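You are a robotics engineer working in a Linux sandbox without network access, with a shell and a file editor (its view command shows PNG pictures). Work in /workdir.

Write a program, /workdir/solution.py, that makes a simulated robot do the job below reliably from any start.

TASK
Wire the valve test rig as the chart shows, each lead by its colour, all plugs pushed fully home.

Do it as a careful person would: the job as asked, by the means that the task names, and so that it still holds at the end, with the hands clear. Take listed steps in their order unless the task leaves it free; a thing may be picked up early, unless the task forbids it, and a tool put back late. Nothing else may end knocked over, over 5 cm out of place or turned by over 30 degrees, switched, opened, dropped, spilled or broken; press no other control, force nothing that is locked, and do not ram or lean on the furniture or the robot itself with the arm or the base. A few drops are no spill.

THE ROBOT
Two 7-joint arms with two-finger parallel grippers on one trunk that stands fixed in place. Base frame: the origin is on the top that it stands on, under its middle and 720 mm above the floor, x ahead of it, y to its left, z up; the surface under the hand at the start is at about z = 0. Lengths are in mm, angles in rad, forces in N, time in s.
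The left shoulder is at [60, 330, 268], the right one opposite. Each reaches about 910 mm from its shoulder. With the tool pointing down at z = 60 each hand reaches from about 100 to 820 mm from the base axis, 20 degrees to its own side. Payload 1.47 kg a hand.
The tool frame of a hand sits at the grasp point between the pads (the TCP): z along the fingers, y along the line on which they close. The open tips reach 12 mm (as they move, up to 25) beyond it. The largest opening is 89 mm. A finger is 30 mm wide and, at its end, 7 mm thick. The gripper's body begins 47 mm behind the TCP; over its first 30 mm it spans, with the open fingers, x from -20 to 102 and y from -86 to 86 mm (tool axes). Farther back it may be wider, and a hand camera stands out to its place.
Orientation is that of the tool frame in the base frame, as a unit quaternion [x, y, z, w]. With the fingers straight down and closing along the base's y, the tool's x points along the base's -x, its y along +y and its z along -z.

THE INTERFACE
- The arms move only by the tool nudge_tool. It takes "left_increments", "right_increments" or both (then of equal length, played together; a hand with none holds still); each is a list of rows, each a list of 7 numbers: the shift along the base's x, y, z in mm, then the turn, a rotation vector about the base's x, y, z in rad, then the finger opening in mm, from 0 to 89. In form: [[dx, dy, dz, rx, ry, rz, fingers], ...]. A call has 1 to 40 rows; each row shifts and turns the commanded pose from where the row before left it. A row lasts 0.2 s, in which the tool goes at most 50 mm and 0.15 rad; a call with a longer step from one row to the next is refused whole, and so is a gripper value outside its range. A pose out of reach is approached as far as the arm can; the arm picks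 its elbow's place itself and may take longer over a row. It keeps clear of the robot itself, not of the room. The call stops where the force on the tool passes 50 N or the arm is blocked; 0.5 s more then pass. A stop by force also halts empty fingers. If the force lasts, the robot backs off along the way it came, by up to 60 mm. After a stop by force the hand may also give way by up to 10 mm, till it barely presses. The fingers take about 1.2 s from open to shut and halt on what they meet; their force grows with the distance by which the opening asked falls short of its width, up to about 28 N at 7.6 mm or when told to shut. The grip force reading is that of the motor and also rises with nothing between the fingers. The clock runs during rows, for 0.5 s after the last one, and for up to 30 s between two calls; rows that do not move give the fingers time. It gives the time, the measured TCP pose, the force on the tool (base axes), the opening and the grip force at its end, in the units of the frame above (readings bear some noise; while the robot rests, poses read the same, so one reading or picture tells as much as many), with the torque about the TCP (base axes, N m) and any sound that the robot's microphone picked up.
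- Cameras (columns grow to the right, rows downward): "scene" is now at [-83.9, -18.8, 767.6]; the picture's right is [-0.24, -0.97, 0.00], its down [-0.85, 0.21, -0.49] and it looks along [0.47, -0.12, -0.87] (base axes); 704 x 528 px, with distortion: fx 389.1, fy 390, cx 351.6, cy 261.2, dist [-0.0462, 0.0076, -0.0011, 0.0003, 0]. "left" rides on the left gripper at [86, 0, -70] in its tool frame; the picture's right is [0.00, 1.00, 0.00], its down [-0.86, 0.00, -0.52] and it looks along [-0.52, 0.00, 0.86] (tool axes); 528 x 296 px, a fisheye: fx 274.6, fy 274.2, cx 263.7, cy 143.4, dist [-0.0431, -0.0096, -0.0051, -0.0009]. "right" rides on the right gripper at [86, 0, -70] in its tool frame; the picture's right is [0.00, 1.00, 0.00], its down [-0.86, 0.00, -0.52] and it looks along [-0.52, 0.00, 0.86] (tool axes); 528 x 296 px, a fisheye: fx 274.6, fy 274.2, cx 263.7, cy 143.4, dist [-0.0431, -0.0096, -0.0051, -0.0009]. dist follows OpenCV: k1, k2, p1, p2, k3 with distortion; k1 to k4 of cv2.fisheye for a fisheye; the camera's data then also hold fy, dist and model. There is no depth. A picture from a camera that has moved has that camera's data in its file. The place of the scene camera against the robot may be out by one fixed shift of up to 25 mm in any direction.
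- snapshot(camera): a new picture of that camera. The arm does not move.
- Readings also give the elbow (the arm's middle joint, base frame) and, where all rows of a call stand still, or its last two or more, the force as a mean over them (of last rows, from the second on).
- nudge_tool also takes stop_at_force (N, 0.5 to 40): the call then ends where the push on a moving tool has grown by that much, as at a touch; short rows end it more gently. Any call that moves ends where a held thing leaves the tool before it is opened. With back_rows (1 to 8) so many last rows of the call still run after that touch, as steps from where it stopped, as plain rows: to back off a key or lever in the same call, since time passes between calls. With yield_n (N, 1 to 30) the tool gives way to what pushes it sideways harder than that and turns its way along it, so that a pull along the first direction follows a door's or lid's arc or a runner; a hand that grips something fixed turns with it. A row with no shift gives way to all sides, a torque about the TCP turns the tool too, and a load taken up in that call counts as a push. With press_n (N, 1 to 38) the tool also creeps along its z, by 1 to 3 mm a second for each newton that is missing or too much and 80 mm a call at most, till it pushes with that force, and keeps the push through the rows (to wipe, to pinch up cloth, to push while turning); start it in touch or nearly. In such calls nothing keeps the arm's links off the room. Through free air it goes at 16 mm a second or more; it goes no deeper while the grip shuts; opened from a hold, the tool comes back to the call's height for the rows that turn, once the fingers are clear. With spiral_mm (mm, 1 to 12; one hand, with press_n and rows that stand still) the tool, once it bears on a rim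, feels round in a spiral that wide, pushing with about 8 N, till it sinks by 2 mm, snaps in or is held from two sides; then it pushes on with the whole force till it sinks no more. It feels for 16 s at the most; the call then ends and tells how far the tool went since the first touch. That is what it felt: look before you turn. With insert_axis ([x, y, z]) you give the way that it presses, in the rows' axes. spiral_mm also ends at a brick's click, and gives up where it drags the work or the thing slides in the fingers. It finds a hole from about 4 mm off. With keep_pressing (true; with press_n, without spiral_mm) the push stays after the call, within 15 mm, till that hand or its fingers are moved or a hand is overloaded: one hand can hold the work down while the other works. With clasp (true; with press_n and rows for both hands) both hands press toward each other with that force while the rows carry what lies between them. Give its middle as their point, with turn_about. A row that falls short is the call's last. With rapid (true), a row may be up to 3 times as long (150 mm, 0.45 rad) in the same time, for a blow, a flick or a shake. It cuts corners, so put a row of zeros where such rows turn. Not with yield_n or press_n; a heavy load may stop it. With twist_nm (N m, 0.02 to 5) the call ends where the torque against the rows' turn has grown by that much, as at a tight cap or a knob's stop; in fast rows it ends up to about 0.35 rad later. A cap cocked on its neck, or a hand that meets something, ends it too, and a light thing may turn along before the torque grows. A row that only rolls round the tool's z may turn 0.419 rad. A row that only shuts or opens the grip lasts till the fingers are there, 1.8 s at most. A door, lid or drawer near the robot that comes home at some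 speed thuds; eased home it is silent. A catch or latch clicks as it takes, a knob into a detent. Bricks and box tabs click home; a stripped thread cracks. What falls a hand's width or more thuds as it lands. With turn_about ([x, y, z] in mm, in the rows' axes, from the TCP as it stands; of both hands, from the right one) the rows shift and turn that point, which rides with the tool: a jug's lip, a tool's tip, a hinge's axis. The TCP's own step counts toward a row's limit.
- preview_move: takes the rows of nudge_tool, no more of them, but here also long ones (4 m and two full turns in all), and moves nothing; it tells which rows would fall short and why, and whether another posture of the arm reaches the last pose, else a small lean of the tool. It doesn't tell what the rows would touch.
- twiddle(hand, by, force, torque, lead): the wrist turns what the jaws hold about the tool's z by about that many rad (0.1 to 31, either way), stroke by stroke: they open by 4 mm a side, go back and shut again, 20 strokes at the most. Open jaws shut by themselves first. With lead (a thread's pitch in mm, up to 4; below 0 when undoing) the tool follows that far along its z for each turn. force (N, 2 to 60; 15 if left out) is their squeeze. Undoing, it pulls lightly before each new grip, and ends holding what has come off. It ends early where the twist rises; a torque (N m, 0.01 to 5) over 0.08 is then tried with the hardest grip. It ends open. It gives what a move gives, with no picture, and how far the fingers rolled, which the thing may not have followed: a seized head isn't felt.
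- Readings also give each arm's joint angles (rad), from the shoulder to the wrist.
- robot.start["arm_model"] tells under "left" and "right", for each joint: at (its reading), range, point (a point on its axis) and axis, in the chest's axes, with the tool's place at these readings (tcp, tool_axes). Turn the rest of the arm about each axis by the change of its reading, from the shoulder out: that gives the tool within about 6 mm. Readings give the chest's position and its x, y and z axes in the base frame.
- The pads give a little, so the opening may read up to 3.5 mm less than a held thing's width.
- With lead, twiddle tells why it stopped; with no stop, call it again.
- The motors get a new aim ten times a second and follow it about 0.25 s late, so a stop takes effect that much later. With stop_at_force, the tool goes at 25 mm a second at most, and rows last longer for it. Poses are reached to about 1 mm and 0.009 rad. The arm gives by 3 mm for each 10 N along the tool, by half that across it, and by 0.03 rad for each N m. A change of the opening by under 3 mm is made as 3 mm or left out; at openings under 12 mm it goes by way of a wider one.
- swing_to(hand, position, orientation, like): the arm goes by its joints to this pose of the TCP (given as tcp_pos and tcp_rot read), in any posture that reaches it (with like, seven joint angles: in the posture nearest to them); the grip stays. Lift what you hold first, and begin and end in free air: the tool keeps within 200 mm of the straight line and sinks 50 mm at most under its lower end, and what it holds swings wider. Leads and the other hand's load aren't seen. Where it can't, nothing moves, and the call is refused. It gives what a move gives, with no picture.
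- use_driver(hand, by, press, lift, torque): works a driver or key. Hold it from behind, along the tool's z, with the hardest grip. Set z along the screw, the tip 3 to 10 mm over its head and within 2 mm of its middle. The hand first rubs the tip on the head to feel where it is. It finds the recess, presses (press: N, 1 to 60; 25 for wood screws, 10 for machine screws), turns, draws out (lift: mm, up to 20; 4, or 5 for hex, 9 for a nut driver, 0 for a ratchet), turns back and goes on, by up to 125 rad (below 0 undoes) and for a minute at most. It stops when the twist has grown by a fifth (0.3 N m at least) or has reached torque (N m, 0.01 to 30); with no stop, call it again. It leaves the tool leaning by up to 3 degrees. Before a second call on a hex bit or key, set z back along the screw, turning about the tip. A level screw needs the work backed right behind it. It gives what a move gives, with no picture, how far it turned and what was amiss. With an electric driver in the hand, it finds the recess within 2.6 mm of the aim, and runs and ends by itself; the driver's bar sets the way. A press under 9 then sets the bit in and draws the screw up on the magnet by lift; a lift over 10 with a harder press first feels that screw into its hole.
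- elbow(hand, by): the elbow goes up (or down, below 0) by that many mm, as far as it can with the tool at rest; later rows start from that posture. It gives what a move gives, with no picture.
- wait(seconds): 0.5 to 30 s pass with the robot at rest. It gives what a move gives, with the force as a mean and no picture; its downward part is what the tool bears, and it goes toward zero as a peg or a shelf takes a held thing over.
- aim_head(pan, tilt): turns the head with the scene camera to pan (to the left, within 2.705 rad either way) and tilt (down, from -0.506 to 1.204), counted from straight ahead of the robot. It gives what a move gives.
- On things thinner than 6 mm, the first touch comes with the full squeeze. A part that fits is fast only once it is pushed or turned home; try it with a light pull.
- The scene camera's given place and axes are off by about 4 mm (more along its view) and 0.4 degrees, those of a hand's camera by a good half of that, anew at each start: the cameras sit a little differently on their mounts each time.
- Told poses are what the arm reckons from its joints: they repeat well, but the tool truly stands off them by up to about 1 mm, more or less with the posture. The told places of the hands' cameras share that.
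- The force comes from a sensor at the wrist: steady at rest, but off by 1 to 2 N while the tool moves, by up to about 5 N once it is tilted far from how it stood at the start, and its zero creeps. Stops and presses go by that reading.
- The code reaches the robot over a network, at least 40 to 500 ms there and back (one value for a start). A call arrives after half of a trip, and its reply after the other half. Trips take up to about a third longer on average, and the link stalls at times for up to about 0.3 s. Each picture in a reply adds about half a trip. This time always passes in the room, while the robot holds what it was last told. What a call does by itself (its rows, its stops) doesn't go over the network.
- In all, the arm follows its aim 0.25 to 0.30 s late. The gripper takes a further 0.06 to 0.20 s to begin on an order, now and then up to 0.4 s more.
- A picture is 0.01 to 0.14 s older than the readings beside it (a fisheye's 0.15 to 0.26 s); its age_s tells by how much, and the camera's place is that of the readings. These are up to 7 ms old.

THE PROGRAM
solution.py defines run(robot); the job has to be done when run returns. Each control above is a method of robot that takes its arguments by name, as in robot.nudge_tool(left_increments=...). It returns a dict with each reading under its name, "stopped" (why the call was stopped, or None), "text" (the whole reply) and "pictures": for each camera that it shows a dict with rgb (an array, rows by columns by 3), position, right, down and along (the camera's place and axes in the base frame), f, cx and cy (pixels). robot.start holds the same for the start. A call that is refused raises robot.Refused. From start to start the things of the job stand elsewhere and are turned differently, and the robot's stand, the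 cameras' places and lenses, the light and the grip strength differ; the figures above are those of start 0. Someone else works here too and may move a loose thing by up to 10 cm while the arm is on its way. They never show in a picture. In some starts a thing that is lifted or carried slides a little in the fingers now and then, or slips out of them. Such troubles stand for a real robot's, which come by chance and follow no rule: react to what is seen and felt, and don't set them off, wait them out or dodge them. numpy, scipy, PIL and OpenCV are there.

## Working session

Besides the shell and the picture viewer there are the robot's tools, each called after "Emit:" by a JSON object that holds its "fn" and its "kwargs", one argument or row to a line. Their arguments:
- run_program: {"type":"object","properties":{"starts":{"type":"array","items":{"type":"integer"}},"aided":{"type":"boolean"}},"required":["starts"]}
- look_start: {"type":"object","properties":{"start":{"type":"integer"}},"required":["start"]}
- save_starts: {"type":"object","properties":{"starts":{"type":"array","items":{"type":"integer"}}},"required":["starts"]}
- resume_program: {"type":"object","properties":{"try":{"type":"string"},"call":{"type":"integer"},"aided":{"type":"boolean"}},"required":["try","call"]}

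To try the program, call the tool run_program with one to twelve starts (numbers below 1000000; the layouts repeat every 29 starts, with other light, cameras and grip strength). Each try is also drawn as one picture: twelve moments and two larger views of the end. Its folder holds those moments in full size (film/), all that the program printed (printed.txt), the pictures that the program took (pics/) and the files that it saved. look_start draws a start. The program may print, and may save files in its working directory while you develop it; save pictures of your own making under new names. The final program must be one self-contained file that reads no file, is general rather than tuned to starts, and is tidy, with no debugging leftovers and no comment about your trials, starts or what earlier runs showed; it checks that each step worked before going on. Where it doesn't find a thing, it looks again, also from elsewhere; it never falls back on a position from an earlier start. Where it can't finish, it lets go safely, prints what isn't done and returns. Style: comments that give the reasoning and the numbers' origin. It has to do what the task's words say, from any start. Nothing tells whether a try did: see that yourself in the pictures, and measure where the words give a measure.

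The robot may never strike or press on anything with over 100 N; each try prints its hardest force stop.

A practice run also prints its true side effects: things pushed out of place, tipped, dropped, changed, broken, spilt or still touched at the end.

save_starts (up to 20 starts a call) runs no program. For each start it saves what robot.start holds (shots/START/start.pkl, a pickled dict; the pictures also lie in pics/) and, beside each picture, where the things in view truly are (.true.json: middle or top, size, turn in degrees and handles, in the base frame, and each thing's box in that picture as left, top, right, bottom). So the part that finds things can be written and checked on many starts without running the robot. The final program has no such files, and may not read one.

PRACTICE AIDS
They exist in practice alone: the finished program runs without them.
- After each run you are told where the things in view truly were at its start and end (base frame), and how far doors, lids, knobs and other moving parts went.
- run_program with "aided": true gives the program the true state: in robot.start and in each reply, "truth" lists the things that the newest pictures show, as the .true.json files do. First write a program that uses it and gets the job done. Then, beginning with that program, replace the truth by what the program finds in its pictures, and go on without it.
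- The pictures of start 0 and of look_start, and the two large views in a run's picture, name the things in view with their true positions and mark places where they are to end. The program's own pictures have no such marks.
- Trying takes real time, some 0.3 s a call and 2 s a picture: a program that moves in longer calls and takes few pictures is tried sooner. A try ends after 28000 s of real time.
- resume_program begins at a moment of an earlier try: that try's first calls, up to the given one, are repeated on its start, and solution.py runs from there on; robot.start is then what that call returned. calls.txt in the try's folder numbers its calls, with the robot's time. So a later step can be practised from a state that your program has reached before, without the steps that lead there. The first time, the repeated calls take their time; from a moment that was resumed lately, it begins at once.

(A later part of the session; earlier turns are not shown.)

```bash
cd /workdir && cat src/a_base.py src/b_cam.py src/c_rig.py
```

```text
import cv2
import numpy as np
from scipy import ndimage, optimize, sparse
from scipy.sparse import csgraph
from scipy.spatial.transform import Rotation

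HANDS = ("left", "right")
SIDE = {"left": 1.0, "right": -1.0}
X, Y, Z = np.eye(3)


def vec(*values):
    return np.array(values, float)


def unit(v):
    return v / np.linalg.norm(v, axis=-1, keepdims=True)


def wrap(angle):
    return (angle + np.pi) % (2 * np.pi) - np.pi


def turn(axis, angle):
    """Rotation matrix about a unit axis; a stack of them for an array of angles."""
    return Rotation.from_rotvec(np.multiply.outer(angle, axis)).as_matrix()


def heading(yaw):
    return vec(np.cos(yaw), np.sin(yaw), 0.0)


def tool_axes(yaw, tilt, roll=0.0):
    """Tool frame for a plug that points along yaw: the fingers close across it and lean
    forward by tilt, the camera is behind it, and roll leans the hand about the plug."""
    return turn(Z, yaw) @ turn(X, roll) @ turn(Y, -tilt) @ np.diag([-1.0, 1.0, -1.0])


# ---------------------------------------------------------------------------- kinematics

# Link offsets with all joints at zero, read off robot.start["arm_model"]. The joints turn
# about z, y, z, y, z, y, z; on the left arm the z joints count the other way.
UPPER_ARM = vec(52.5, 0.0, 293.0)
FOREARM = vec(-77.5, 0.0, 342.5)
WRIST_TO_TCP = vec(-76.0, 0.0, 246.9)
JOINT_LOW = vec(-3.054, -2.024, -3.054, -0.052, -3.054, -1.658, -3.054)
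JOINT_HIGH = vec(3.054, 2.059, 3.054, 3.159, 3.054, 3.106, 3.054)


def shoulder(hand):
    return vec(60.0, 330.0 * SIDE[hand], 268.0)


def forward(hand, joints):
    """Elbow, wrist, TCP and tool axes for rows of seven joint angles."""
    q = np.atleast_2d(joints) * np.where(np.arange(7) % 2, 1.0, -SIDE[hand])
    frame = turn(Z, q[:, 0]) @ turn(Y, q[:, 1]) @ turn(Z, q[:, 2])
    elbow = shoulder(hand) + frame @ UPPER_ARM
    frame = frame @ turn(Y, q[:, 3])
    wrist = elbow + frame @ FOREARM
    frame = frame @ turn(Z, q[:, 4]) @ turn(Y, q[:, 5])
    return elbow, wrist, wrist + frame @ WRIST_TO_TCP, frame @ turn(Z, q[:, 6] + np.pi)


def postures(hand, tcp, axes, step=0.05):
    """All postures that reach a pose, sampled over the last joint. That joint fixes the wrist
    point, the wrist's distance fixes the elbow's bend, and the arm then swivels about the
    shoulder-wrist line until the axes of joints 5 and 6 are square."""
    sign = -SIDE[hand]
    q7 = np.arange(-2.95, 2.951, step)
    frame6 = axes @ turn(Z, -np.pi - sign * q7)
    line = tcp - frame6 @ WRIST_TO_TCP - shoulder(hand)
    a, b = np.linalg.norm(UPPER_ARM), np.linalg.norm(FOREARM)
    cos_bend = ((line ** 2).sum(1) - a * a - b * b) / (2 * a * b)
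    q4 = (np.arccos(np.clip(cos_bend, -1, 1)) + np.arctan2(UPPER_ARM[0], UPPER_ARM[2])
          - np.arctan2(FOREARM[0], FOREARM[2]))
    bend = turn(Y, q4)
    along, local = unit(line), unit(UPPER_ARM + bend @ FOREARM)
    normal = np.cross(local, Y)
    axis5, axis6 = bend[:, :, 2], frame6[:, :, 1]
    lengthwise = (axis6 * along).sum(1)
    e1 = unit(axis6 - lengthwise[:, None] * along)
    cos_swivel = (-(axis5 * local).sum(1) * lengthwise
                  / ((axis5 * normal).sum(1) * (axis6 * e1).sum(1)))
    solvable = (abs(cos_bend) < 1) & (abs(cos_swivel) < 1)
    sin_swivel = np.sqrt(np.clip(1 - cos_swivel ** 2, 0, 1))
    found = []
    for way in (1, -1):
        n = cos_swivel[:, None] * e1 + way * sin_swivel[:, None] * np.cross(along, e1)
        frame3 = (np.stack([along, np.cross(n, along), n], 2)
                  @ np.stack([local, np.broadcast_to(Y, local.shape), normal], 1))
        rest = (frame3 @ bend).transpose(0, 2, 1) @ frame6
        for lean in (1, -1):
            q = np.stack([sign * np.arctan2(lean * frame3[:, 1, 2], lean * frame3[:, 0, 2]),
                          lean * np.arccos(np.clip(frame3[:, 2, 2], -1, 1)),
                          sign * np.arctan2(lean * frame3[:, 2, 1], -lean * frame3[:, 2, 0]),
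                          q4,
                          sign * np.arctan2(-rest[:, 0, 1], rest[:, 1, 1]),
                          np.arctan2(-rest[:, 2, 0], rest[:, 2, 2]),
                          q7], 1)
            found.append(q[solvable & ((q > JOINT_LOW + 0.04) & (q < JOINT_HIGH - 0.04)).all(1)])
    return np.concatenate(found)


# ------------------------------------------------------------------------------- pictures

class View:
    """A picture with its camera: projects points into it and samples it there."""

    def __init__(self, picture, mount=None, tool=None):
        self.rgb = np.asarray(picture["rgb"], np.float32)
        self.lens = {key: picture[key] for key in ("f", "fy", "cx", "cy", "dist", "model")}
        self.position = np.array(picture["position"], float)
        self.axes = np.array([picture["right"], picture["down"], picture["along"]], float).T
        self.tool = tool
        if mount is not None:
            self.position = self.position + self.axes @ mount[:3]
            self.axes = self.axes @ Rotation.from_rotvec(mount[3:]).as_matrix()

    def project(self, points):
        x, y, z = np.moveaxis((points - self.position) @ self.axes, -1, 0)
        k = self.lens["dist"]
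        r = np.maximum(np.hypot(x, y), 1e-9)
        angle = np.arctan2(r, z)
        if self.lens["model"] == "fisheye":
            t = angle * angle
            scale = angle * (1 + t * (k[0] + t * (k[1] + t * (k[2] + t * k[3])))) / r
        else:
            t = np.tan(np.minimum(angle, 1.0)) ** 2
            scale = (1 + t * (k[0] + t * k[1])) / np.maximum(z, 1e-9)
        pixels = np.stack([self.lens["cx"] + self.lens["f"] * x * scale,
                           self.lens["cy"] + self.lens["fy"] * y * scale], -1)
        # The fisheye's image circle ends at about 1 rad.
        return np.where((angle < 0.97)[..., None], pixels, -100.0)

    def shows(self, pixels):
        rows, columns = self.rgb.shape[:2]
        return ((pixels >= 0) & (pixels <= (columns - 1, rows - 1))).all(-1)


def sample(image, pixels):
    """Bilinear values of an image at an array of (column, row) pairs."""
    grid = pixels.reshape(-1, pixels.shape[-2], 2).astype(np.float32)
    values = cv2.remap(image, grid, None, cv2.INTER_LINEAR, borderMode=cv2.BORDER_REPLICATE)
    return values.reshape(pixels.shape[:-1] + image.shape[2:])


# ---------------------------------------------------------------------- the rig and leads

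# Sockets as (place along the rig from the controller's middle, to the left; lead colour).
SOCKETS = {
    "LIGHT POWER": (315.0, "teal"), "VALVE A DRIVE": (227.5, "black"),
    "VALVE A HEAT": (182.5, "red"), "HEAT A": (112.5, "red"), "LIGHT": (67.5, "teal"),
    "DRIVE A": (22.5, "black"), "HEAT B": (-22.5, "red"), "DRIVE B": (-67.5, "black"),
    "TRIGGER": (-112.5, "yellow"), "VALVE B HEAT": (-182.5, "red"),
    "VALVE B DRIVE": (-227.5, "black"), "CAMERA TRIGGER": (-315.0, "yellow"),
}
# The chart: controller socket, and the unit's port that its lead goes to.
CHART = (("DRIVE A", "VALVE A DRIVE"), ("DRIVE B", "VALVE B DRIVE"), ("HEAT A", "VALVE A HEAT"),
         ("HEAT B", "VALVE B HEAT"), ("LIGHT", "LIGHT POWER"), ("TRIGGER", "CAMERA TRIGGER"))
SOCKET_HEIGHT = 38.0
DISC_RADIUS = 11.0
# A plug is a black cone, a round body and a pin; its place is the middle of the body.
CONE, BODY = 10.0, 28.0
RADIUS = {"red": 7.0, "teal": 7.0, "yellow": 7.0, "black": 8.0}
PIN = {"red": 10.0, "teal": 14.0, "yellow": 14.0, "black": 30.0}


class Rig:
    """The rig's frame: origin on the table under the middle of the controller's face,
    x into the sockets."""

    def __init__(self, x, y, yaw=0.0):
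        self.origin, self.yaw, self.axes = vec(x, y, 0.0), yaw, turn(Z, yaw)

    def to_base(self, points):
        return self.origin + np.asarray(points, float) @ self.axes.T

    def from_base(self, points):
        return (points - self.origin) @ self.axes

    def socket(self, name):
        return self.to_base([0.0, SOCKETS[name][0], SOCKET_HEIGHT])


# Fixed things as boxes (low corner, high corner) in the rig's frame.
FIXTURES = np.array([
    [[0, 280, 0], [60, 348, 86]],            # light
    [[0, 158, 0], [60, 252, 120]],           # valve A
    [[22, 165, 0], [50, 200, 190]],          # its syringe
    [[0, -137, 0], [100, 137, 102]],         # controller
    [[0, -252, 0], [60, -158, 120]],         # valve B
    [[22, -245, 0], [50, -210, 190]],        # its syringe
    [[0, -348, 0], [60, -280, 125]],         # camera
    [[110, -215, 0], [300, 215, 500]],       # chart
    [[290, -900, 0], [900, 900, 2000]],      # wall behind
    [[-900, -900, 0], [900, -595, 2000]],    # wall on the right
    [[-300, 640, 0], [300, 1200, 60]],       # work on the next bench
    [[-60, 740, 0], [300, 1200, 400]],       # its chart
], float)
MAST = np.array([[[-120, -50, 0], [45, 50, 900]]], float)


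def box_distance(points, boxes):
    gap = np.maximum(boxes[:, 0] - points[..., None, :], points[..., None, :] - boxes[:, 1])
    return np.linalg.norm(np.maximum(gap, 0), axis=-1).min(-1)


def segment_distance(points, a, b):
    along = np.clip(((points - a) * (b - a)).sum(-1) / ((b - a) ** 2).sum(-1), 0, 1)
    return np.linalg.norm(points - a - along[..., None] * (b - a), axis=-1)


# The hand with its fingers nearly shut, as balls (x, y, z, radius) in the tool frame.
HAND_BALLS = np.array(
    [[x, y, z, 8] for x in (-7, 7) for y, z in ((-14, 17), (14, 17), (-17, -5), (17, -5))]
    + [[0, y, -28, 16] for y in (-22, 22)]
    + [[0, y, z, 19] for y in (-35, 0, 35) for z in (-60, -80)]
    + [[0, y, -115, 36] for y in (-14, 14)]
    + [[-44, y, -104, 15] for y in (-12, 12)]             # connector box
    + [[88, 0, -72, 24], [0, 0, -165, 48]], float)        # camera, flange


def hand_gap(rig, tcp, axes):
    """Least distance from the hand to the fixtures, the mast and the arms' columns."""
    balls = tcp[..., None, :] + HAND_BALLS[:, :3] @ np.swapaxes(axes, -1, -2)
    gap = np.minimum(box_distance(rig.from_base(balls), FIXTURES), box_distance(balls, MAST) - 10)
    for hand in HANDS:
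        top = shoulder(hand)
        gap = np.minimum(gap, segment_distance(balls, top * (1, 1, 0), top) - 80)
        gap = np.minimum(gap, np.linalg.norm(balls - top, axis=-1) - 125)
    return (gap - HAND_BALLS[:, 3]).min(-1)


def arm_gap(rig, hand, joints):
    """Least distance from the arm's links to the room, the mast and the other arm's column."""
    elbow, wrist, tcp, axes = forward(hand, joints)
    head = tcp - WRIST_TO_TCP[2] * axes[:, :, 2]
    balls = np.stack([elbow, (shoulder(hand) + elbow) / 2, (2 * elbow + wrist) / 3,
                      (elbow + 2 * wrist) / 3, wrist, head], 1)
    top = shoulder(hand) * (1, -1, 1)
    gap = np.minimum(box_distance(rig.from_base(balls), FIXTURES), box_distance(balls, MAST))
    gap = np.minimum(gap, segment_distance(balls, top * (1, 1, 0), top) - 110)
    gap[:, 4:] = np.minimum(gap[:, 4:], segment_distance(
        balls[:, 4:], shoulder(hand) * (1, 1, 0), shoulder(hand)) - 90)
    return (np.minimum(gap, balls[..., 2] - 80) - (100, 85, 70, 60, 60, 50)).min(1)


def posture_cost(rig, hand, joints):
    """Low for an upright elbow with room around it and no joint near its end."""
    gap = arm_gap(rig, hand, joints)
    margin = np.minimum(joints - JOINT_LOW, JOINT_HIGH - joints)
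    margin[:, 3] *= 3           # the elbow works close to its end all over this table
    cost = (6 * np.maximum(0.5 - margin, 0) ** 2 / 0.25).sum(1) / 3
    cost += ((566 - forward(hand, joints)[0][:, 2]) / 120) ** 2
    cost += 3 * np.maximum(1 - gap / 50, 0) ** 2 + 0.1 * (joints[:, [0, 2, 4]] ** 2).sum(1)
    return np.where(gap > 0, cost, np.inf)


def plan_postures(rig, hand, poses, start=None):
    """The cheapest chain of postures through closely spaced poses, without a jump of any joint:
    (cost, postures), or None. With start, the chain goes on from those joint angles."""
    layers, links = [], []
    total, last = (None, None) if start is None else (np.zeros(1), np.atleast_2d(start))
    for tcp, axes in poses:
        options = postures(hand, tcp, axes)
        cost = posture_cost(rig, hand, options) if len(options) else np.zeros(0)
        options, cost = options[np.isfinite(cost)], cost[np.isfinite(cost)]
        if not len(options):
            return None
        if last is None:
            total = cost
            links.append(None)
        else:
            step = abs(options[:, None] - last[None])
            way = total + np.where(step.max(2) < 0.9, 2 * (step ** 2).sum(2), np.inf)
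            links.append(way.argmin(1))
            total = way.min(1) + cost
        layers.append(options)
        last = options
    if not np.isfinite(total.min()):
        return None
    index, chain = total.argmin(), []
    for options, link in zip(layers[::-1], links[::-1]):
        chain.append(options[index])
        index = index if link is None else link[index]
    return total.min() / len(poses), chain[::-1]
```

```bash
cd /workdir && cat src/x_exp1.py && cat cam.py mont.py
```

```text
import time
np.set_printoptions(precision=2,suppress=True,linewidth=200)
LOG=open('log.txt','w')
def log(*a): print(*a,file=LOG,flush=True)
TILT=np.radians(12)
def run(robot):
    st={'r':robot.start}; d=np.radians; rig=Rig(424.5,-138.3)
    def cur(h): r=st['r']; return np.array(r[h+'_tcp_pos']),Rotation.from_quat(r[h+'_tcp_rot']).as_matrix()
    def rep(tag,h,r):
        st['r']=r
        log(tag,h,r['time'],np.array(r[h+'_tcp_pos']),'F',r[h+'_force'],'op',r[h+'_opening'],r[h+'_grasp_force'],np.array(r[h+'_joint angles']),(r['stopped'] or '')[:200],{k:v for k,v in r.items() if not k.startswith(('left','right','chest','head')) and k not in('text','truth','pictures','stopped','time')})
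        return r
    def swing(h,p,R,q=None):
        if q is None: q=plan_postures(rig,h,[(p,R)])[1][0]
        return rep('swing',h,robot.swing_to(hand=h,position=[float(v) for v in p],orientation=Rotation.from_matrix(R).as_quat().tolist(),like=q.tolist()))
    def move(h,p,R,op,step=30,n0=1,hold=0,tag='move',**kw):
        p0,R0=cur(h); dd=p-p0; w=Rotation.from_matrix(R@R0.T).as_rotvec()
        n=int(max(n0,np.ceil(np.linalg.norm(dd)/step),np.ceil(np.linalg.norm(w)/0.13)))
        rows=[list(dd/n)+list(w/n)+[op]]*n+[[0]*6+[op]]*hold
        return rep(tag,h,robot.nudge_tool(**{h+'_increments':rows},**kw))
    def still(h,op,n=1,tag='still',**kw): return rep(tag,h,robot.nudge_tool(**{h+'_increments':[[0]*6+[op]]*n},**kw))
    def park(h): swing(h,vec(290,270*SIDE[h],450),tool_axes(d(20)*SIDE[h],d(-20)))
    def truth(col,near):
        T=[t for c in ('scene','left','right') for t in robot.snapshot(camera=c)['truth']]
        log('truth',sorted({(t['name'],tuple(t['centre'])) for t in T if 'plug' in t['name']}))
        c=min((np.array(t['centre']) for t in T if t['name']==col+' plug' and t['centre'][2]<20),key=lambda c:np.linalg.norm(c[:2]-near))
        e=min((np.array(k) for t in T if t['name']==col+' lead' for k in t['corners']),key=lambda k:np.linalg.norm(k-c))
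        a=unit((c-e)*(1,1,0)); return c+a*(24-(38+PIN[col])/2),np.arctan2(a[1],a[0])
    for h in HANDS: park(h)
    st['r']=robot.aim_head(pan=0.0,tilt=1.15)
    for h,col,near,sock,off in JOBS:
        c,yaw=truth(col,near); log('=====',h,col,sock,c,np.degrees(yaw),off)
        if h=='left': yaw=yaw%(2*np.pi)
        else: yaw=-(-yaw%(2*np.pi))
        a=heading(yaw); R=tool_axes(yaw,TILT); corner=vec(15,0,24.9)
        g=c*(1,1,0)-19.3*a-R@corner
        S=rig.socket(sock)+vec(0,*off); R1=tool_axes(0,TILT)
        held=R.T@(c*(1,1,0)+Z*RADIUS[col]-(g+.5*Z))
        seat=S-X*14-R1@held
        pre=seat-X*(PIN[col]+25)+35*Z
        A=g+45*Z; A2=A.copy(); A2[0]=min(A[0],424-110); B=pre.copy(); B[0]=min(B[0],424-110)
        n=4
        poses=[(A,R)]+[(A2+(B-A2)*k/n,tool_axes(yaw*(1-k/n),TILT)) for k in range(n+1)]+[(pre,R1),(seat,R1)]
        cost,Q=plan_postures(rig,h,[(g,R)]+poses); log('cost',cost,'gap',hand_gap(rig,g,R),hand_gap(rig,seat,R1))
        still(h,28)
        swing(h,A+60*Z,R,Q[1]); robot.snapshot(camera=h)
        move(h,g+6*Z,R,28); robot.snapshot(camera=h)
        move(h,g-4*Z,R,28,step=2,stop_at_force=3,tag='touch')
        move(h,cur(h)[0]+.5*Z,R,28)
        still(h,0,tag='grip'); robot.snapshot(camera=h)
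        move(h,A,R,0); robot.snapshot(camera=h)
        for (p,Rk),q in list(zip(poses,Q[1:]))[1:-1]: swing(h,p,Rk,q)
        robot.snapshot(camera=h); robot.snapshot(camera='scene')
        move(h,seat-X*(PIN[col]+25),R1,0); robot.snapshot(camera=h)
        move(h,seat-X*(PIN[col]+6),R1,0,hold=2); robot.snapshot(camera=h)
        log('seat',seat,'tip at panel',seat[0]-PIN[col])
        r=move(h,seat-X*(PIN[col]-5),R1,0,step=1,stop_at_force=4,tag='feel')
        rep('wait',h,robot.wait(seconds=.5)); robot.snapshot(camera=h)
        still(h,0,n=3,tag='spiral',press_n=30,spiral_mm=4,insert_axis=[1,0,0])
        rep('wait',h,robot.wait(seconds=.5)); robot.snapshot(camera=h)
        still(h,0,n=10,tag='press',press_n=36,insert_axis=[1,0,0])
        rep('wait',h,robot.wait(seconds=.5)); robot.snapshot(camera=h)
        still(h,28,tag='open'); robot.snapshot(camera=h)
        move(h,cur(h)[0]+vec(-15,0,60),R1,28); robot.snapshot(camera=h)
        move(h,cur(h)[0]+vec(-50,0,70),R1,89); robot.snapshot(camera=h)
        park(h)
    truth('black',(0,0))
JOBS=[('right','red',(364,-50),'HEAT A',(0,0)),('left','red',(384,306),'VALVE A HEAT',(0,0)),
      ('right','teal',(268,-60),'LIGHT',(0,0)),('left','teal',(313,298),'LIGHT POWER',(2,0)),
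      ('right','black',(197,-89),'DRIVE A',(0,0)),('left','black',(203,288),'VALVE A DRIVE',(0,2))]
import numpy as np, cv2, pickle, json
def project(p, P):
    P=np.asarray(P,float); d=P-np.asarray(p['position'])
    x=d@np.asarray(p['right']); y=d@np.asarray(p['down']); z=d@np.asarray(p['along'])
    k=np.asarray(p['dist'])
    if p['model']=='fisheye':
        r=np.hypot(x,y); th=np.arctan2(r,z); t2=th*th
        td=th*(1+t2*(k[0]+t2*(k[1]+t2*(k[2]+t2*k[3]))))
        s=td/np.maximum(r,1e-9); u=x*s; v=y*s
        bad=th>1.3
    else:
        a=x/z;b=y/z;r2=a*a+b*b; s=1+r2*(k[0]+r2*(k[1]+r2*k[4]))
        u=a*s+2*k[2]*a*b+k[3]*(r2+2*a*a); v=b*s+k[2]*(r2+2*b*b)+2*k[3]*a*b
        bad=(z<=0)|(r2>2.5)
    U=np.stack([u*p['f']+p['cx'],v*p['fy']+p['cy']],-1)
    U[bad]=-1000
    return U
def plane(p,o,ex,ey,nx,ny,res,interp=cv2.INTER_CUBIC):
    i,j=np.meshgrid(np.arange(nx),np.arange(ny))
    P=np.asarray(o,float)+i[...,None]*res*np.asarray(ex,float)+j[...,None]*res*np.asarray(ey,float)
    U=project(p,P).astype(np.float32)
    return cv2.remap(p['rgb'],U[...,0],U[...,1],interp)
def load(path):
    p=json.load(open(path.replace('.png','.json'))); p['rgb']=cv2.imread(path)[...,::-1].copy()
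    for k in ('position','right','down','along','dist'): p[k]=np.array(p[k],float)
    return p
def rays(p,uv):
    uv=np.asarray(uv,float).reshape(-1,1,2)
    K=np.array([[p['f'],0,p['cx']],[0,p['fy'],p['cy']],[0,0,1]])
    if p['model']=='fisheye': n=cv2.fisheye.undistortPoints(uv,K,np.asarray(p['dist'],float))
    else: n=cv2.undistortPoints(uv,K,np.asarray(p['dist'],float))
    n=n.reshape(-1,2)
    d=n[:,:1]*p['right']+n[:,1:]*p['down']+p['along']
    return d/np.linalg.norm(d,axis=1,keepdims=True)
def tri(os,ds):
    A=np.zeros((3,3));b=np.zeros(3)
    for o,d in zip(os,ds):
        M=np.eye(3)-np.outer(d,d);A+=M;b+=M@o
    x=np.linalg.solve(A,b)
    return x,[np.linalg.norm(np.cross(x-o,d)) for o,d in zip(os,ds)]
import sys,cv2,numpy as np
def mont(files,out,cols=3,scale=1,crop=None):
    ims=[]
    for f in files:
        im=cv2.imread(f)
        if crop: im=im[crop[1]:crop[3],crop[0]:crop[2]]
        im=cv2.resize(im,None,fx=scale,fy=scale,interpolation=cv2.INTER_CUBIC)
        cv2.putText(im,f.split('/')[-1][:-4],(4,14),0,0.5,(0,255,255),1)
        ims.append(im)
    h=max(i.shape[0] for i in ims); w=max(i.shape[1] for i in ims)
    ims=[cv2.copyMakeBorder(i,0,h-i.shape[0],0,w-i.shape[1],0) for i in ims]
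    while len(ims)%cols: ims.append(np.zeros_like(ims[0]))
    cv2.imwrite(out,np.vstack([np.hstack(ims[i:i+cols]) for i in range(0,len(ims),cols)]))
if __name__=='__main__':
    mont(sys.argv[4:],sys.argv[1],int(sys.argv[2]),float(sys.argv[3]))
```

```bash
cd /workdir && P=runs/007_start0/pics && python3 mont.py v/m1.png 3 1 $P/010_right.png $P/012_right.png $P/017_right.png $P/058_left.png $P/061_left.png $P/065_left.png $P/068_left.png $P/076_left.png $P/079_left.png $P/081_left.png $P/085_left.png $P/089_left.png $P/092_left.png $P/095_left.png $P/097_left.png; head -60 runs/007_start0/log.txt | cut -c1-260
```

```text
swing left 1.8 [289.8 269.9 450.2] F [0.0, 0.2, 0.0] op 88.8 0.0 [ 0.37 -0.46 -0.19  1.8   0.11  2.09 -2.53]  {}
swing right 3.7 [ 290.1 -269.9  449.8] F [0.5, -0.4, -0.1] op 88.8 0.1 [ 0.36 -0.46 -0.19  1.8   0.12  2.09 -2.54]  {}
truth [('black plug', (197.0, -89.0, 8.0)), ('black plug', (203.0, 288.0, 8.0)), ('black plug', (277.0, -563.0, 8.0)), ('black plug', (298.0, -186.0, 8.0)), ('red plug', (160.0, -78.0, 7.0)), ('red plug', (166.0, -435.0, 7.0)), ('red plug', (364.0, -50.0, 7.0)
===== right red HEAT A [364. -50.   7.] -92.6025622024998 (0, 0)
cost 0.4389205934979398 gap 5.524441631600553 5.423255141316588
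still right 7.5 [ 290.1 -270.   449.5] F [0.4, -0.4, -0.1] op 28.1 0.1 [ 0.36 -0.46 -0.19  1.8   0.12  2.09 -2.54]  {}
swing right 10.6 [364.3 -40.2 132.1] F [0.5, 0.1, -0.1] op 28.1 0.0 [ 0.28  0.1   0.55  2.21 -0.22  1.03 -0.56]  {}
move right 12.4 [366.  -39.   62.1] F [-1.5, -1.6, 0.5] op 28.1 0.0 [ 0.33  0.21  0.5   2.33 -0.4   0.76 -0.36] stopped in row 4 (right hand): the force on the tool passed its limit at 103 N (the readings are from after the stop); the commanded pose is now the
touch right 13.7 [366.3 -38.4  62.1] F [0.5, 0.0, 0.3] op 28.1 0.2 [ 0.33  0.23  0.5   2.31 -0.39  0.78 -0.38] stopped in row 2 (right hand): the force on the tool changed by as much as was asked; the commanded pose now lies on the row's line, as far along as 
move right 14.5 [365.2 -39.2  65.4] F [-6.6, -5.8, 8.1] op 27.1 0.1 [ 0.31  0.24  0.51  2.27 -0.35  0.84 -0.44]  {'stops so far': '1, the hardest at 103 N'}
grip right 16.0 [366.4 -38.2  62.6] F [0.2, 0.0, 0.3] op 0.0 20.0 [ 0.31  0.27  0.51  2.24 -0.35  0.87 -0.46]  {'stops so far': '1, the hardest at 103 N'}
move right 17.0 [364.6 -40.1  71.6] F [0.2, -0.8, 0.2] op 0.0 20.5 [ 0.3   0.23  0.52  2.26 -0.33  0.87 -0.47]  {'stops so far': '1, the hardest at 103 N'}
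swing right 18.3 [313.8 -40.6  72.3] F [0.0, 0.2, 0.1] op 0.0 20.4 [ 0.18  0.14  0.72  2.39 -0.29  0.84 -0.41]  {'stops so far': '1, the hardest at 103 N'}
swing right 19.5 [313.7 -36.4  77.8] F [-0.1, 0.2, 0.3] op 0.0 20.0 [-0.06  0.14  0.99  2.41 -0.4   0.82 -0.69]  {'stops so far': '1, the hardest at 103 N'}
swing right 20.8 [314.1 -33.   83.3] F [0.0, 0.0, -0.1] op 0.0 20.3 [-0.1   0.04  1.04  2.48 -0.38  0.72 -1.1 ]  {'stops so far': '1, the hardest at 103 N'}
swing right 22.2 [313.8 -29.3  88.8] F [-0.2, -0.1, 0.4] op 0.0 20.4 [-0.08 -0.06  1.03  2.54 -0.28  0.6  -1.56]  {'stops so far': '1, the hardest at 103 N'}
swing right 23.8 [314.1 -25.6  94. ] F [0.0, -0.1, 0.1] op 0.0 20.2 [ 0.1  -0.11  0.84  2.6  -0.18  0.5  -2.05]  {'stops so far': '1, the hardest at 103 N'}
swing right 24.9 [365.6 -25.9  94.3] F [-0.4, 0.0, 0.6] op 0.0 20.5 [ 0.02  0.04  0.8   2.48 -0.36  0.52 -2.02]  {'stops so far': '1, the hardest at 103 N'}
move right 26.4 [365.1 -25.3  58.4] F [0.2, -0.3, -0.2] op 0.0 20.2 [ 0.06  0.17  0.73  2.48 -0.62  0.46 -1.81]  {'stops so far': '1, the hardest at 103 N'}
move right 27.9 [385.5 -26.9  59.1] F [0.0, -0.3, 0.4] op 0.0 21.0 [ 0.05  0.21  0.7   2.44 -0.64  0.47 -1.84]  {'stops so far': '1, the hardest at 103 N'}
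seat [400.7  -25.8   58.97] tip at panel 390.69521290964485
feel right 31.1 [395.3 -25.1  58.7] F [-0.3, -0.4, 0.0] op 0.0 19.9 [ 0.06  0.24  0.69  2.4  -0.66  0.48 -1.84]  {'stops so far': '1, the hardest at 103 N'}
wait right 32.2 [395.2 -25.1  58.6] F [-0.1, -0.5, 0.0] op 0.0 21.0 [ 0.06  0.24  0.69  2.4  -0.66  0.48 -1.84]  {'stops so far': '1, the hardest at 103 N'}
spiral right 50.1 [403.4 -30.1  56.6] F [-9.3, 1.9, 3.4] op 0.0 20.2 [ 0.04  0.25  0.68  2.4  -0.66  0.47 -1.88]  {'the right tool went since the first touch': [0.0, -5.2, -1.8], 'stops so far': '1, the hardest at 103 N'}
wait right 51.2 [403.4 -30.1  56.6] F [-9.1, 1.9, 3.4] op 0.0 20.8 [ 0.04  0.25  0.68  2.4  -0.66  0.47 -1.88]  {'stops so far': '1, the hardest at 103 N'}
press right 54.1 [403.9 -30.1  56.8] F [-36.5, -4.9, 17.7] op 0.0 20.4 [ 0.02  0.26  0.7   2.38 -0.63  0.5  -1.92]  {'stops so far': '1, the hardest at 103 N'}
wait right 55.2 [403.9 -30.1  56.8] F [-36.3, -4.9, 17.5] op 0.0 20.6 [ 0.02  0.26  0.7   2.38 -0.63  0.5  -1.92]  {'stops so far': '1, the hardest at 103 N'}
open right 57.4 [403.5 -30.   56.4] F [-1.0, 0.7, 0.4] op 27.7 0.1 [ 0.02  0.26  0.7   2.38 -0.62  0.5  -1.92]  {'stops so far': '1, the hardest at 103 N'}
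move right 58.9 [402.8 -32.9 112.8] F [-6.2, 0.8, -4.2] op 28.1 0.4 [-0.04  0.05  0.79  2.41 -0.36  0.56 -2.09]  {'stops so far': '1, the hardest at 103 N'}
move right 60.3 [356.8 -32.7 186.3] F [0.3, -0.3, 0.5] op 88.8 0.0 [ 0.09 -0.3   0.74  2.45  0.06  0.75 -2.35]  {'stops so far': '1, the hardest at 103 N'}
swing right 62.9 [ 289.7 -270.3  450.1] F [0.5, -0.7, -0.1] op 88.8 0.0 [ 0.35 -0.46 -0.18  1.8   0.12  2.09 -2.54]  {'stops so far': '1, the hardest at 103 N'}
truth [('black plug', (197.0, -89.0, 8.0)), ('black plug', (203.0, 288.0, 8.0)), ('black plug', (277.0, -563.0, 8.0)), ('black plug', (298.0, -186.0, 8.0)), ('red plug', (160.0, -78.0, 7.0)), ('red plug', (166.0, -435.0, 7.0)), ('red plug', (364.0, -50.0, 7.0)
===== left red VALVE A HEAT [384. 306.   7.] 87.39743779750019 (0, 0)
cost 0.43462773978652774 gap 21.533503586992083 5.423255141316531
still left 65.3 [289.8 269.8 450. ] F [0.1, 0.2, -0.1] op 27.7 0.1 [ 0.38 -0.46 -0.19  1.8   0.11  2.09 -2.53]  {'stops so far': '1, the hardest at 103 N'}
swing left 67.6 [383.3 296.6 132.2] F [-0.2, -0.1, 0.2] op 27.7 0.2 [-0.41 -0.4   0.64  2.67  0.03  0.83 -1.45]  {'stops so far': '1, the hardest at 103 N'}
move left 69.3 [383.8 295.5  33.5] F [-0.1, 0.0, 0.3] op 27.7 0.1 [-0.6  -0.02  0.78  2.73 -0.41  0.5  -1.07]  {'stops so far': '1, the hardest at 103 N'}
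touch left 71.2 [384.4 296.2  27.7] F [0.0, 0.1, 0.5] op 27.7 0.0 [-0.6   0.01  0.77  2.72 -0.47  0.48 -1.03] stopped in row 5 (left hand): the force on the tool changed by as much as was asked; the commanded pose now lies on the row's line, as far along as th
move left 72.1 [384.3 296.   27.9] F [0.0, -0.3, 1.0] op 27.7 0.0 [-0.6   0.01  0.77  2.73 -0.49  0.48 -1.  ]  {'stops so far': '1, the hardest at 103 N'}
grip left 73.6 [384.4 296.   28. ] F [-0.5, -0.3, 0.9] op 13.9 27.8 [-0.6   0.01  0.77  2.73 -0.49  0.48 -1.  ]  {'stops so far': '1, the hardest at 103 N'}
move left 74.8 [382.8 296.   72.6] F [-0.1, -0.1, -0.1] op 13.9 28.0 [-0.5  -0.21  0.72  2.73 -0.11  0.61 -1.31]  {'stops so far': '1, the hardest at 103 N'}
swing left 76.2 [313.7 296.7  72.3] F [0.1, -0.2, 0.0] op 13.9 28.0 [-0.24 -0.48  0.59  2.95  0.09  0.65 -1.4 ]  {'stops so far': '1, the hardest at 103 N'}
swing left 77.3 [313.8 232.5  78.5] F [0.0, 0.1, 0.0] op 13.9 28.3 [-0.04 -0.46  0.62  2.92  0.09  0.62 -1.55]  {'stops so far': '1, the hardest at 103 N'}
swing left 78.3 [314.4 169.7  83.4] F [0.0, 0.1, 0.0] op 13.9 28.2 [ 0.13 -0.38  0.59  2.86  0.01  0.58 -1.69]  {'stops so far': '1, the hardest at 103 N'}
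swing left 79.4 [313.8 107.1  88.5] F [0.2, 0.1, 0.1] op 13.9 28.0 [ 0.22 -0.28  0.61  2.77 -0.07  0.52 -1.88]  {'stops so far': '1, the hardest at 103 N'}
swing left 80.5 [313.9  44.   93.6] F [0.1, 0.0, 0.2] op 13.9 28.4 [ 0.27 -0.15  0.64  2.65 -0.17  0.48 -2.08]  {'stops so far': '1, the hardest at 103 N'}
swing left 81.5 [365.7  44.   93.6] F [-0.3, 0.0, -0.2] op 13.9 28.6 [ 0.2  -0.02  0.59  2.54 -0.3   0.49 -2.09]  {'stops so far': '1, the hardest at 103 N'}
move left 83.0 [365.4  44.1  59.1] F [-0.4, 0.0, 0.1] op 13.9 28.1 [ 0.2   0.1   0.56  2.54 -0.52  0.41 -1.92]  {'stops so far': '1, the hardest at 103 N'}
move left 84.5 [385.2  44.8  59.2] F [-0.3, -0.1, -0.3] op 13.9 28.0 [ 0.19  0.14  0.54  2.49 -0.54  0.42 -1.94]  {'stops so far': '1, the hardest at 103 N'}
seat [400.7   44.2   58.97] tip at panel 390.6952129096449
feel left 86.9 [389.4  43.9  58.7] F [-0.6, 0.2, 0.4] op 13.9 27.7 [ 0.18  0.15  0.54  2.48 -0.55  0.42 -1.95] stopped in row 8 (left hand): the force on the tool changed by as much as was asked; the commanded pose now lies on the row's line, as far along as t
wait left 88.0 [389.4  44.8  59.4] F [-0.7, 1.6, -0.5] op 13.9 27.3 [ 0.18  0.15  0.54  2.48 -0.54  0.42 -1.95]  {'stops so far': '1, the hardest at 103 N'}
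spiral left 94.0 [400.9  44.9  60.2] F [-4.2, 2.8, 2.7] op 13.9 27.8 [ 0.14  0.19  0.56  2.42 -0.46  0.48 -2.07] stopped in row 3 (left hand): the force on the tool passed its limit at 54 N (the readings are from after the stop); the commanded pose is now the 
wait left 95.2 [401.   44.9  60.3] F [-1.4, 0.9, 0.1] op 13.9 28.5 [ 0.14  0.19  0.56  2.42 -0.45  0.48 -2.08]  {'stops so far': '2, the hardest at 103 N'}
press left 97.7 [403.1  45.5  58.2] F [-2.3, -5.2, -9.8] op 13.9 28.0 [ 0.15  0.19  0.54  2.44 -0.5   0.44 -2.04] stopped in row 9 (left hand): the force on the tool passed its limit at 68 N (the readings are from after the stop); the commanded pose is now the
wait left 98.8 [402.9  45.4  58.3] F [3.6, -0.9, -2.6] op 13.9 27.6 [ 0.15  0.19  0.55  2.43 -0.5   0.45 -2.04]  {'stops so far': '3, the hardest at 103 N'}
open left 100.3 [401.9  45.   58.3] F [-0.2, 0.1, -0.3] op 27.7 0.0 [ 0.15  0.19  0.55  2.43 -0.48  0.46 -2.06]  {'stops so far': '3, the hardest at 103 N'}
move left 101.8 [386.6  45.2 118.6] F [-0.3, 0.2, -0.4] op 27.7 0.0 [ 0.14 -0.04  0.62  2.48 -0.23  0.56 -2.19]  {'stops so far': '3, the hardest at 103 N'}
move left 103.8 [337.6  45.2 188.7] F [-0.3, 0.1, 0.0] op 88.4 0.1 [ 0.27 -0.34  0.58  2.5   0.05  0.79 -2.34]  {'stops so far': '3, the hardest at 103 N'}
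swing left 106.3 [290.1 270.3 449.8] F [0.0, 0.3, -0.4] op 88.4 0.1 [ 0.35 -0.46 -0.18  1.8   0.12  2.08 -2.55]  {'stops so far': '3, the hardest at 103 N'}
```

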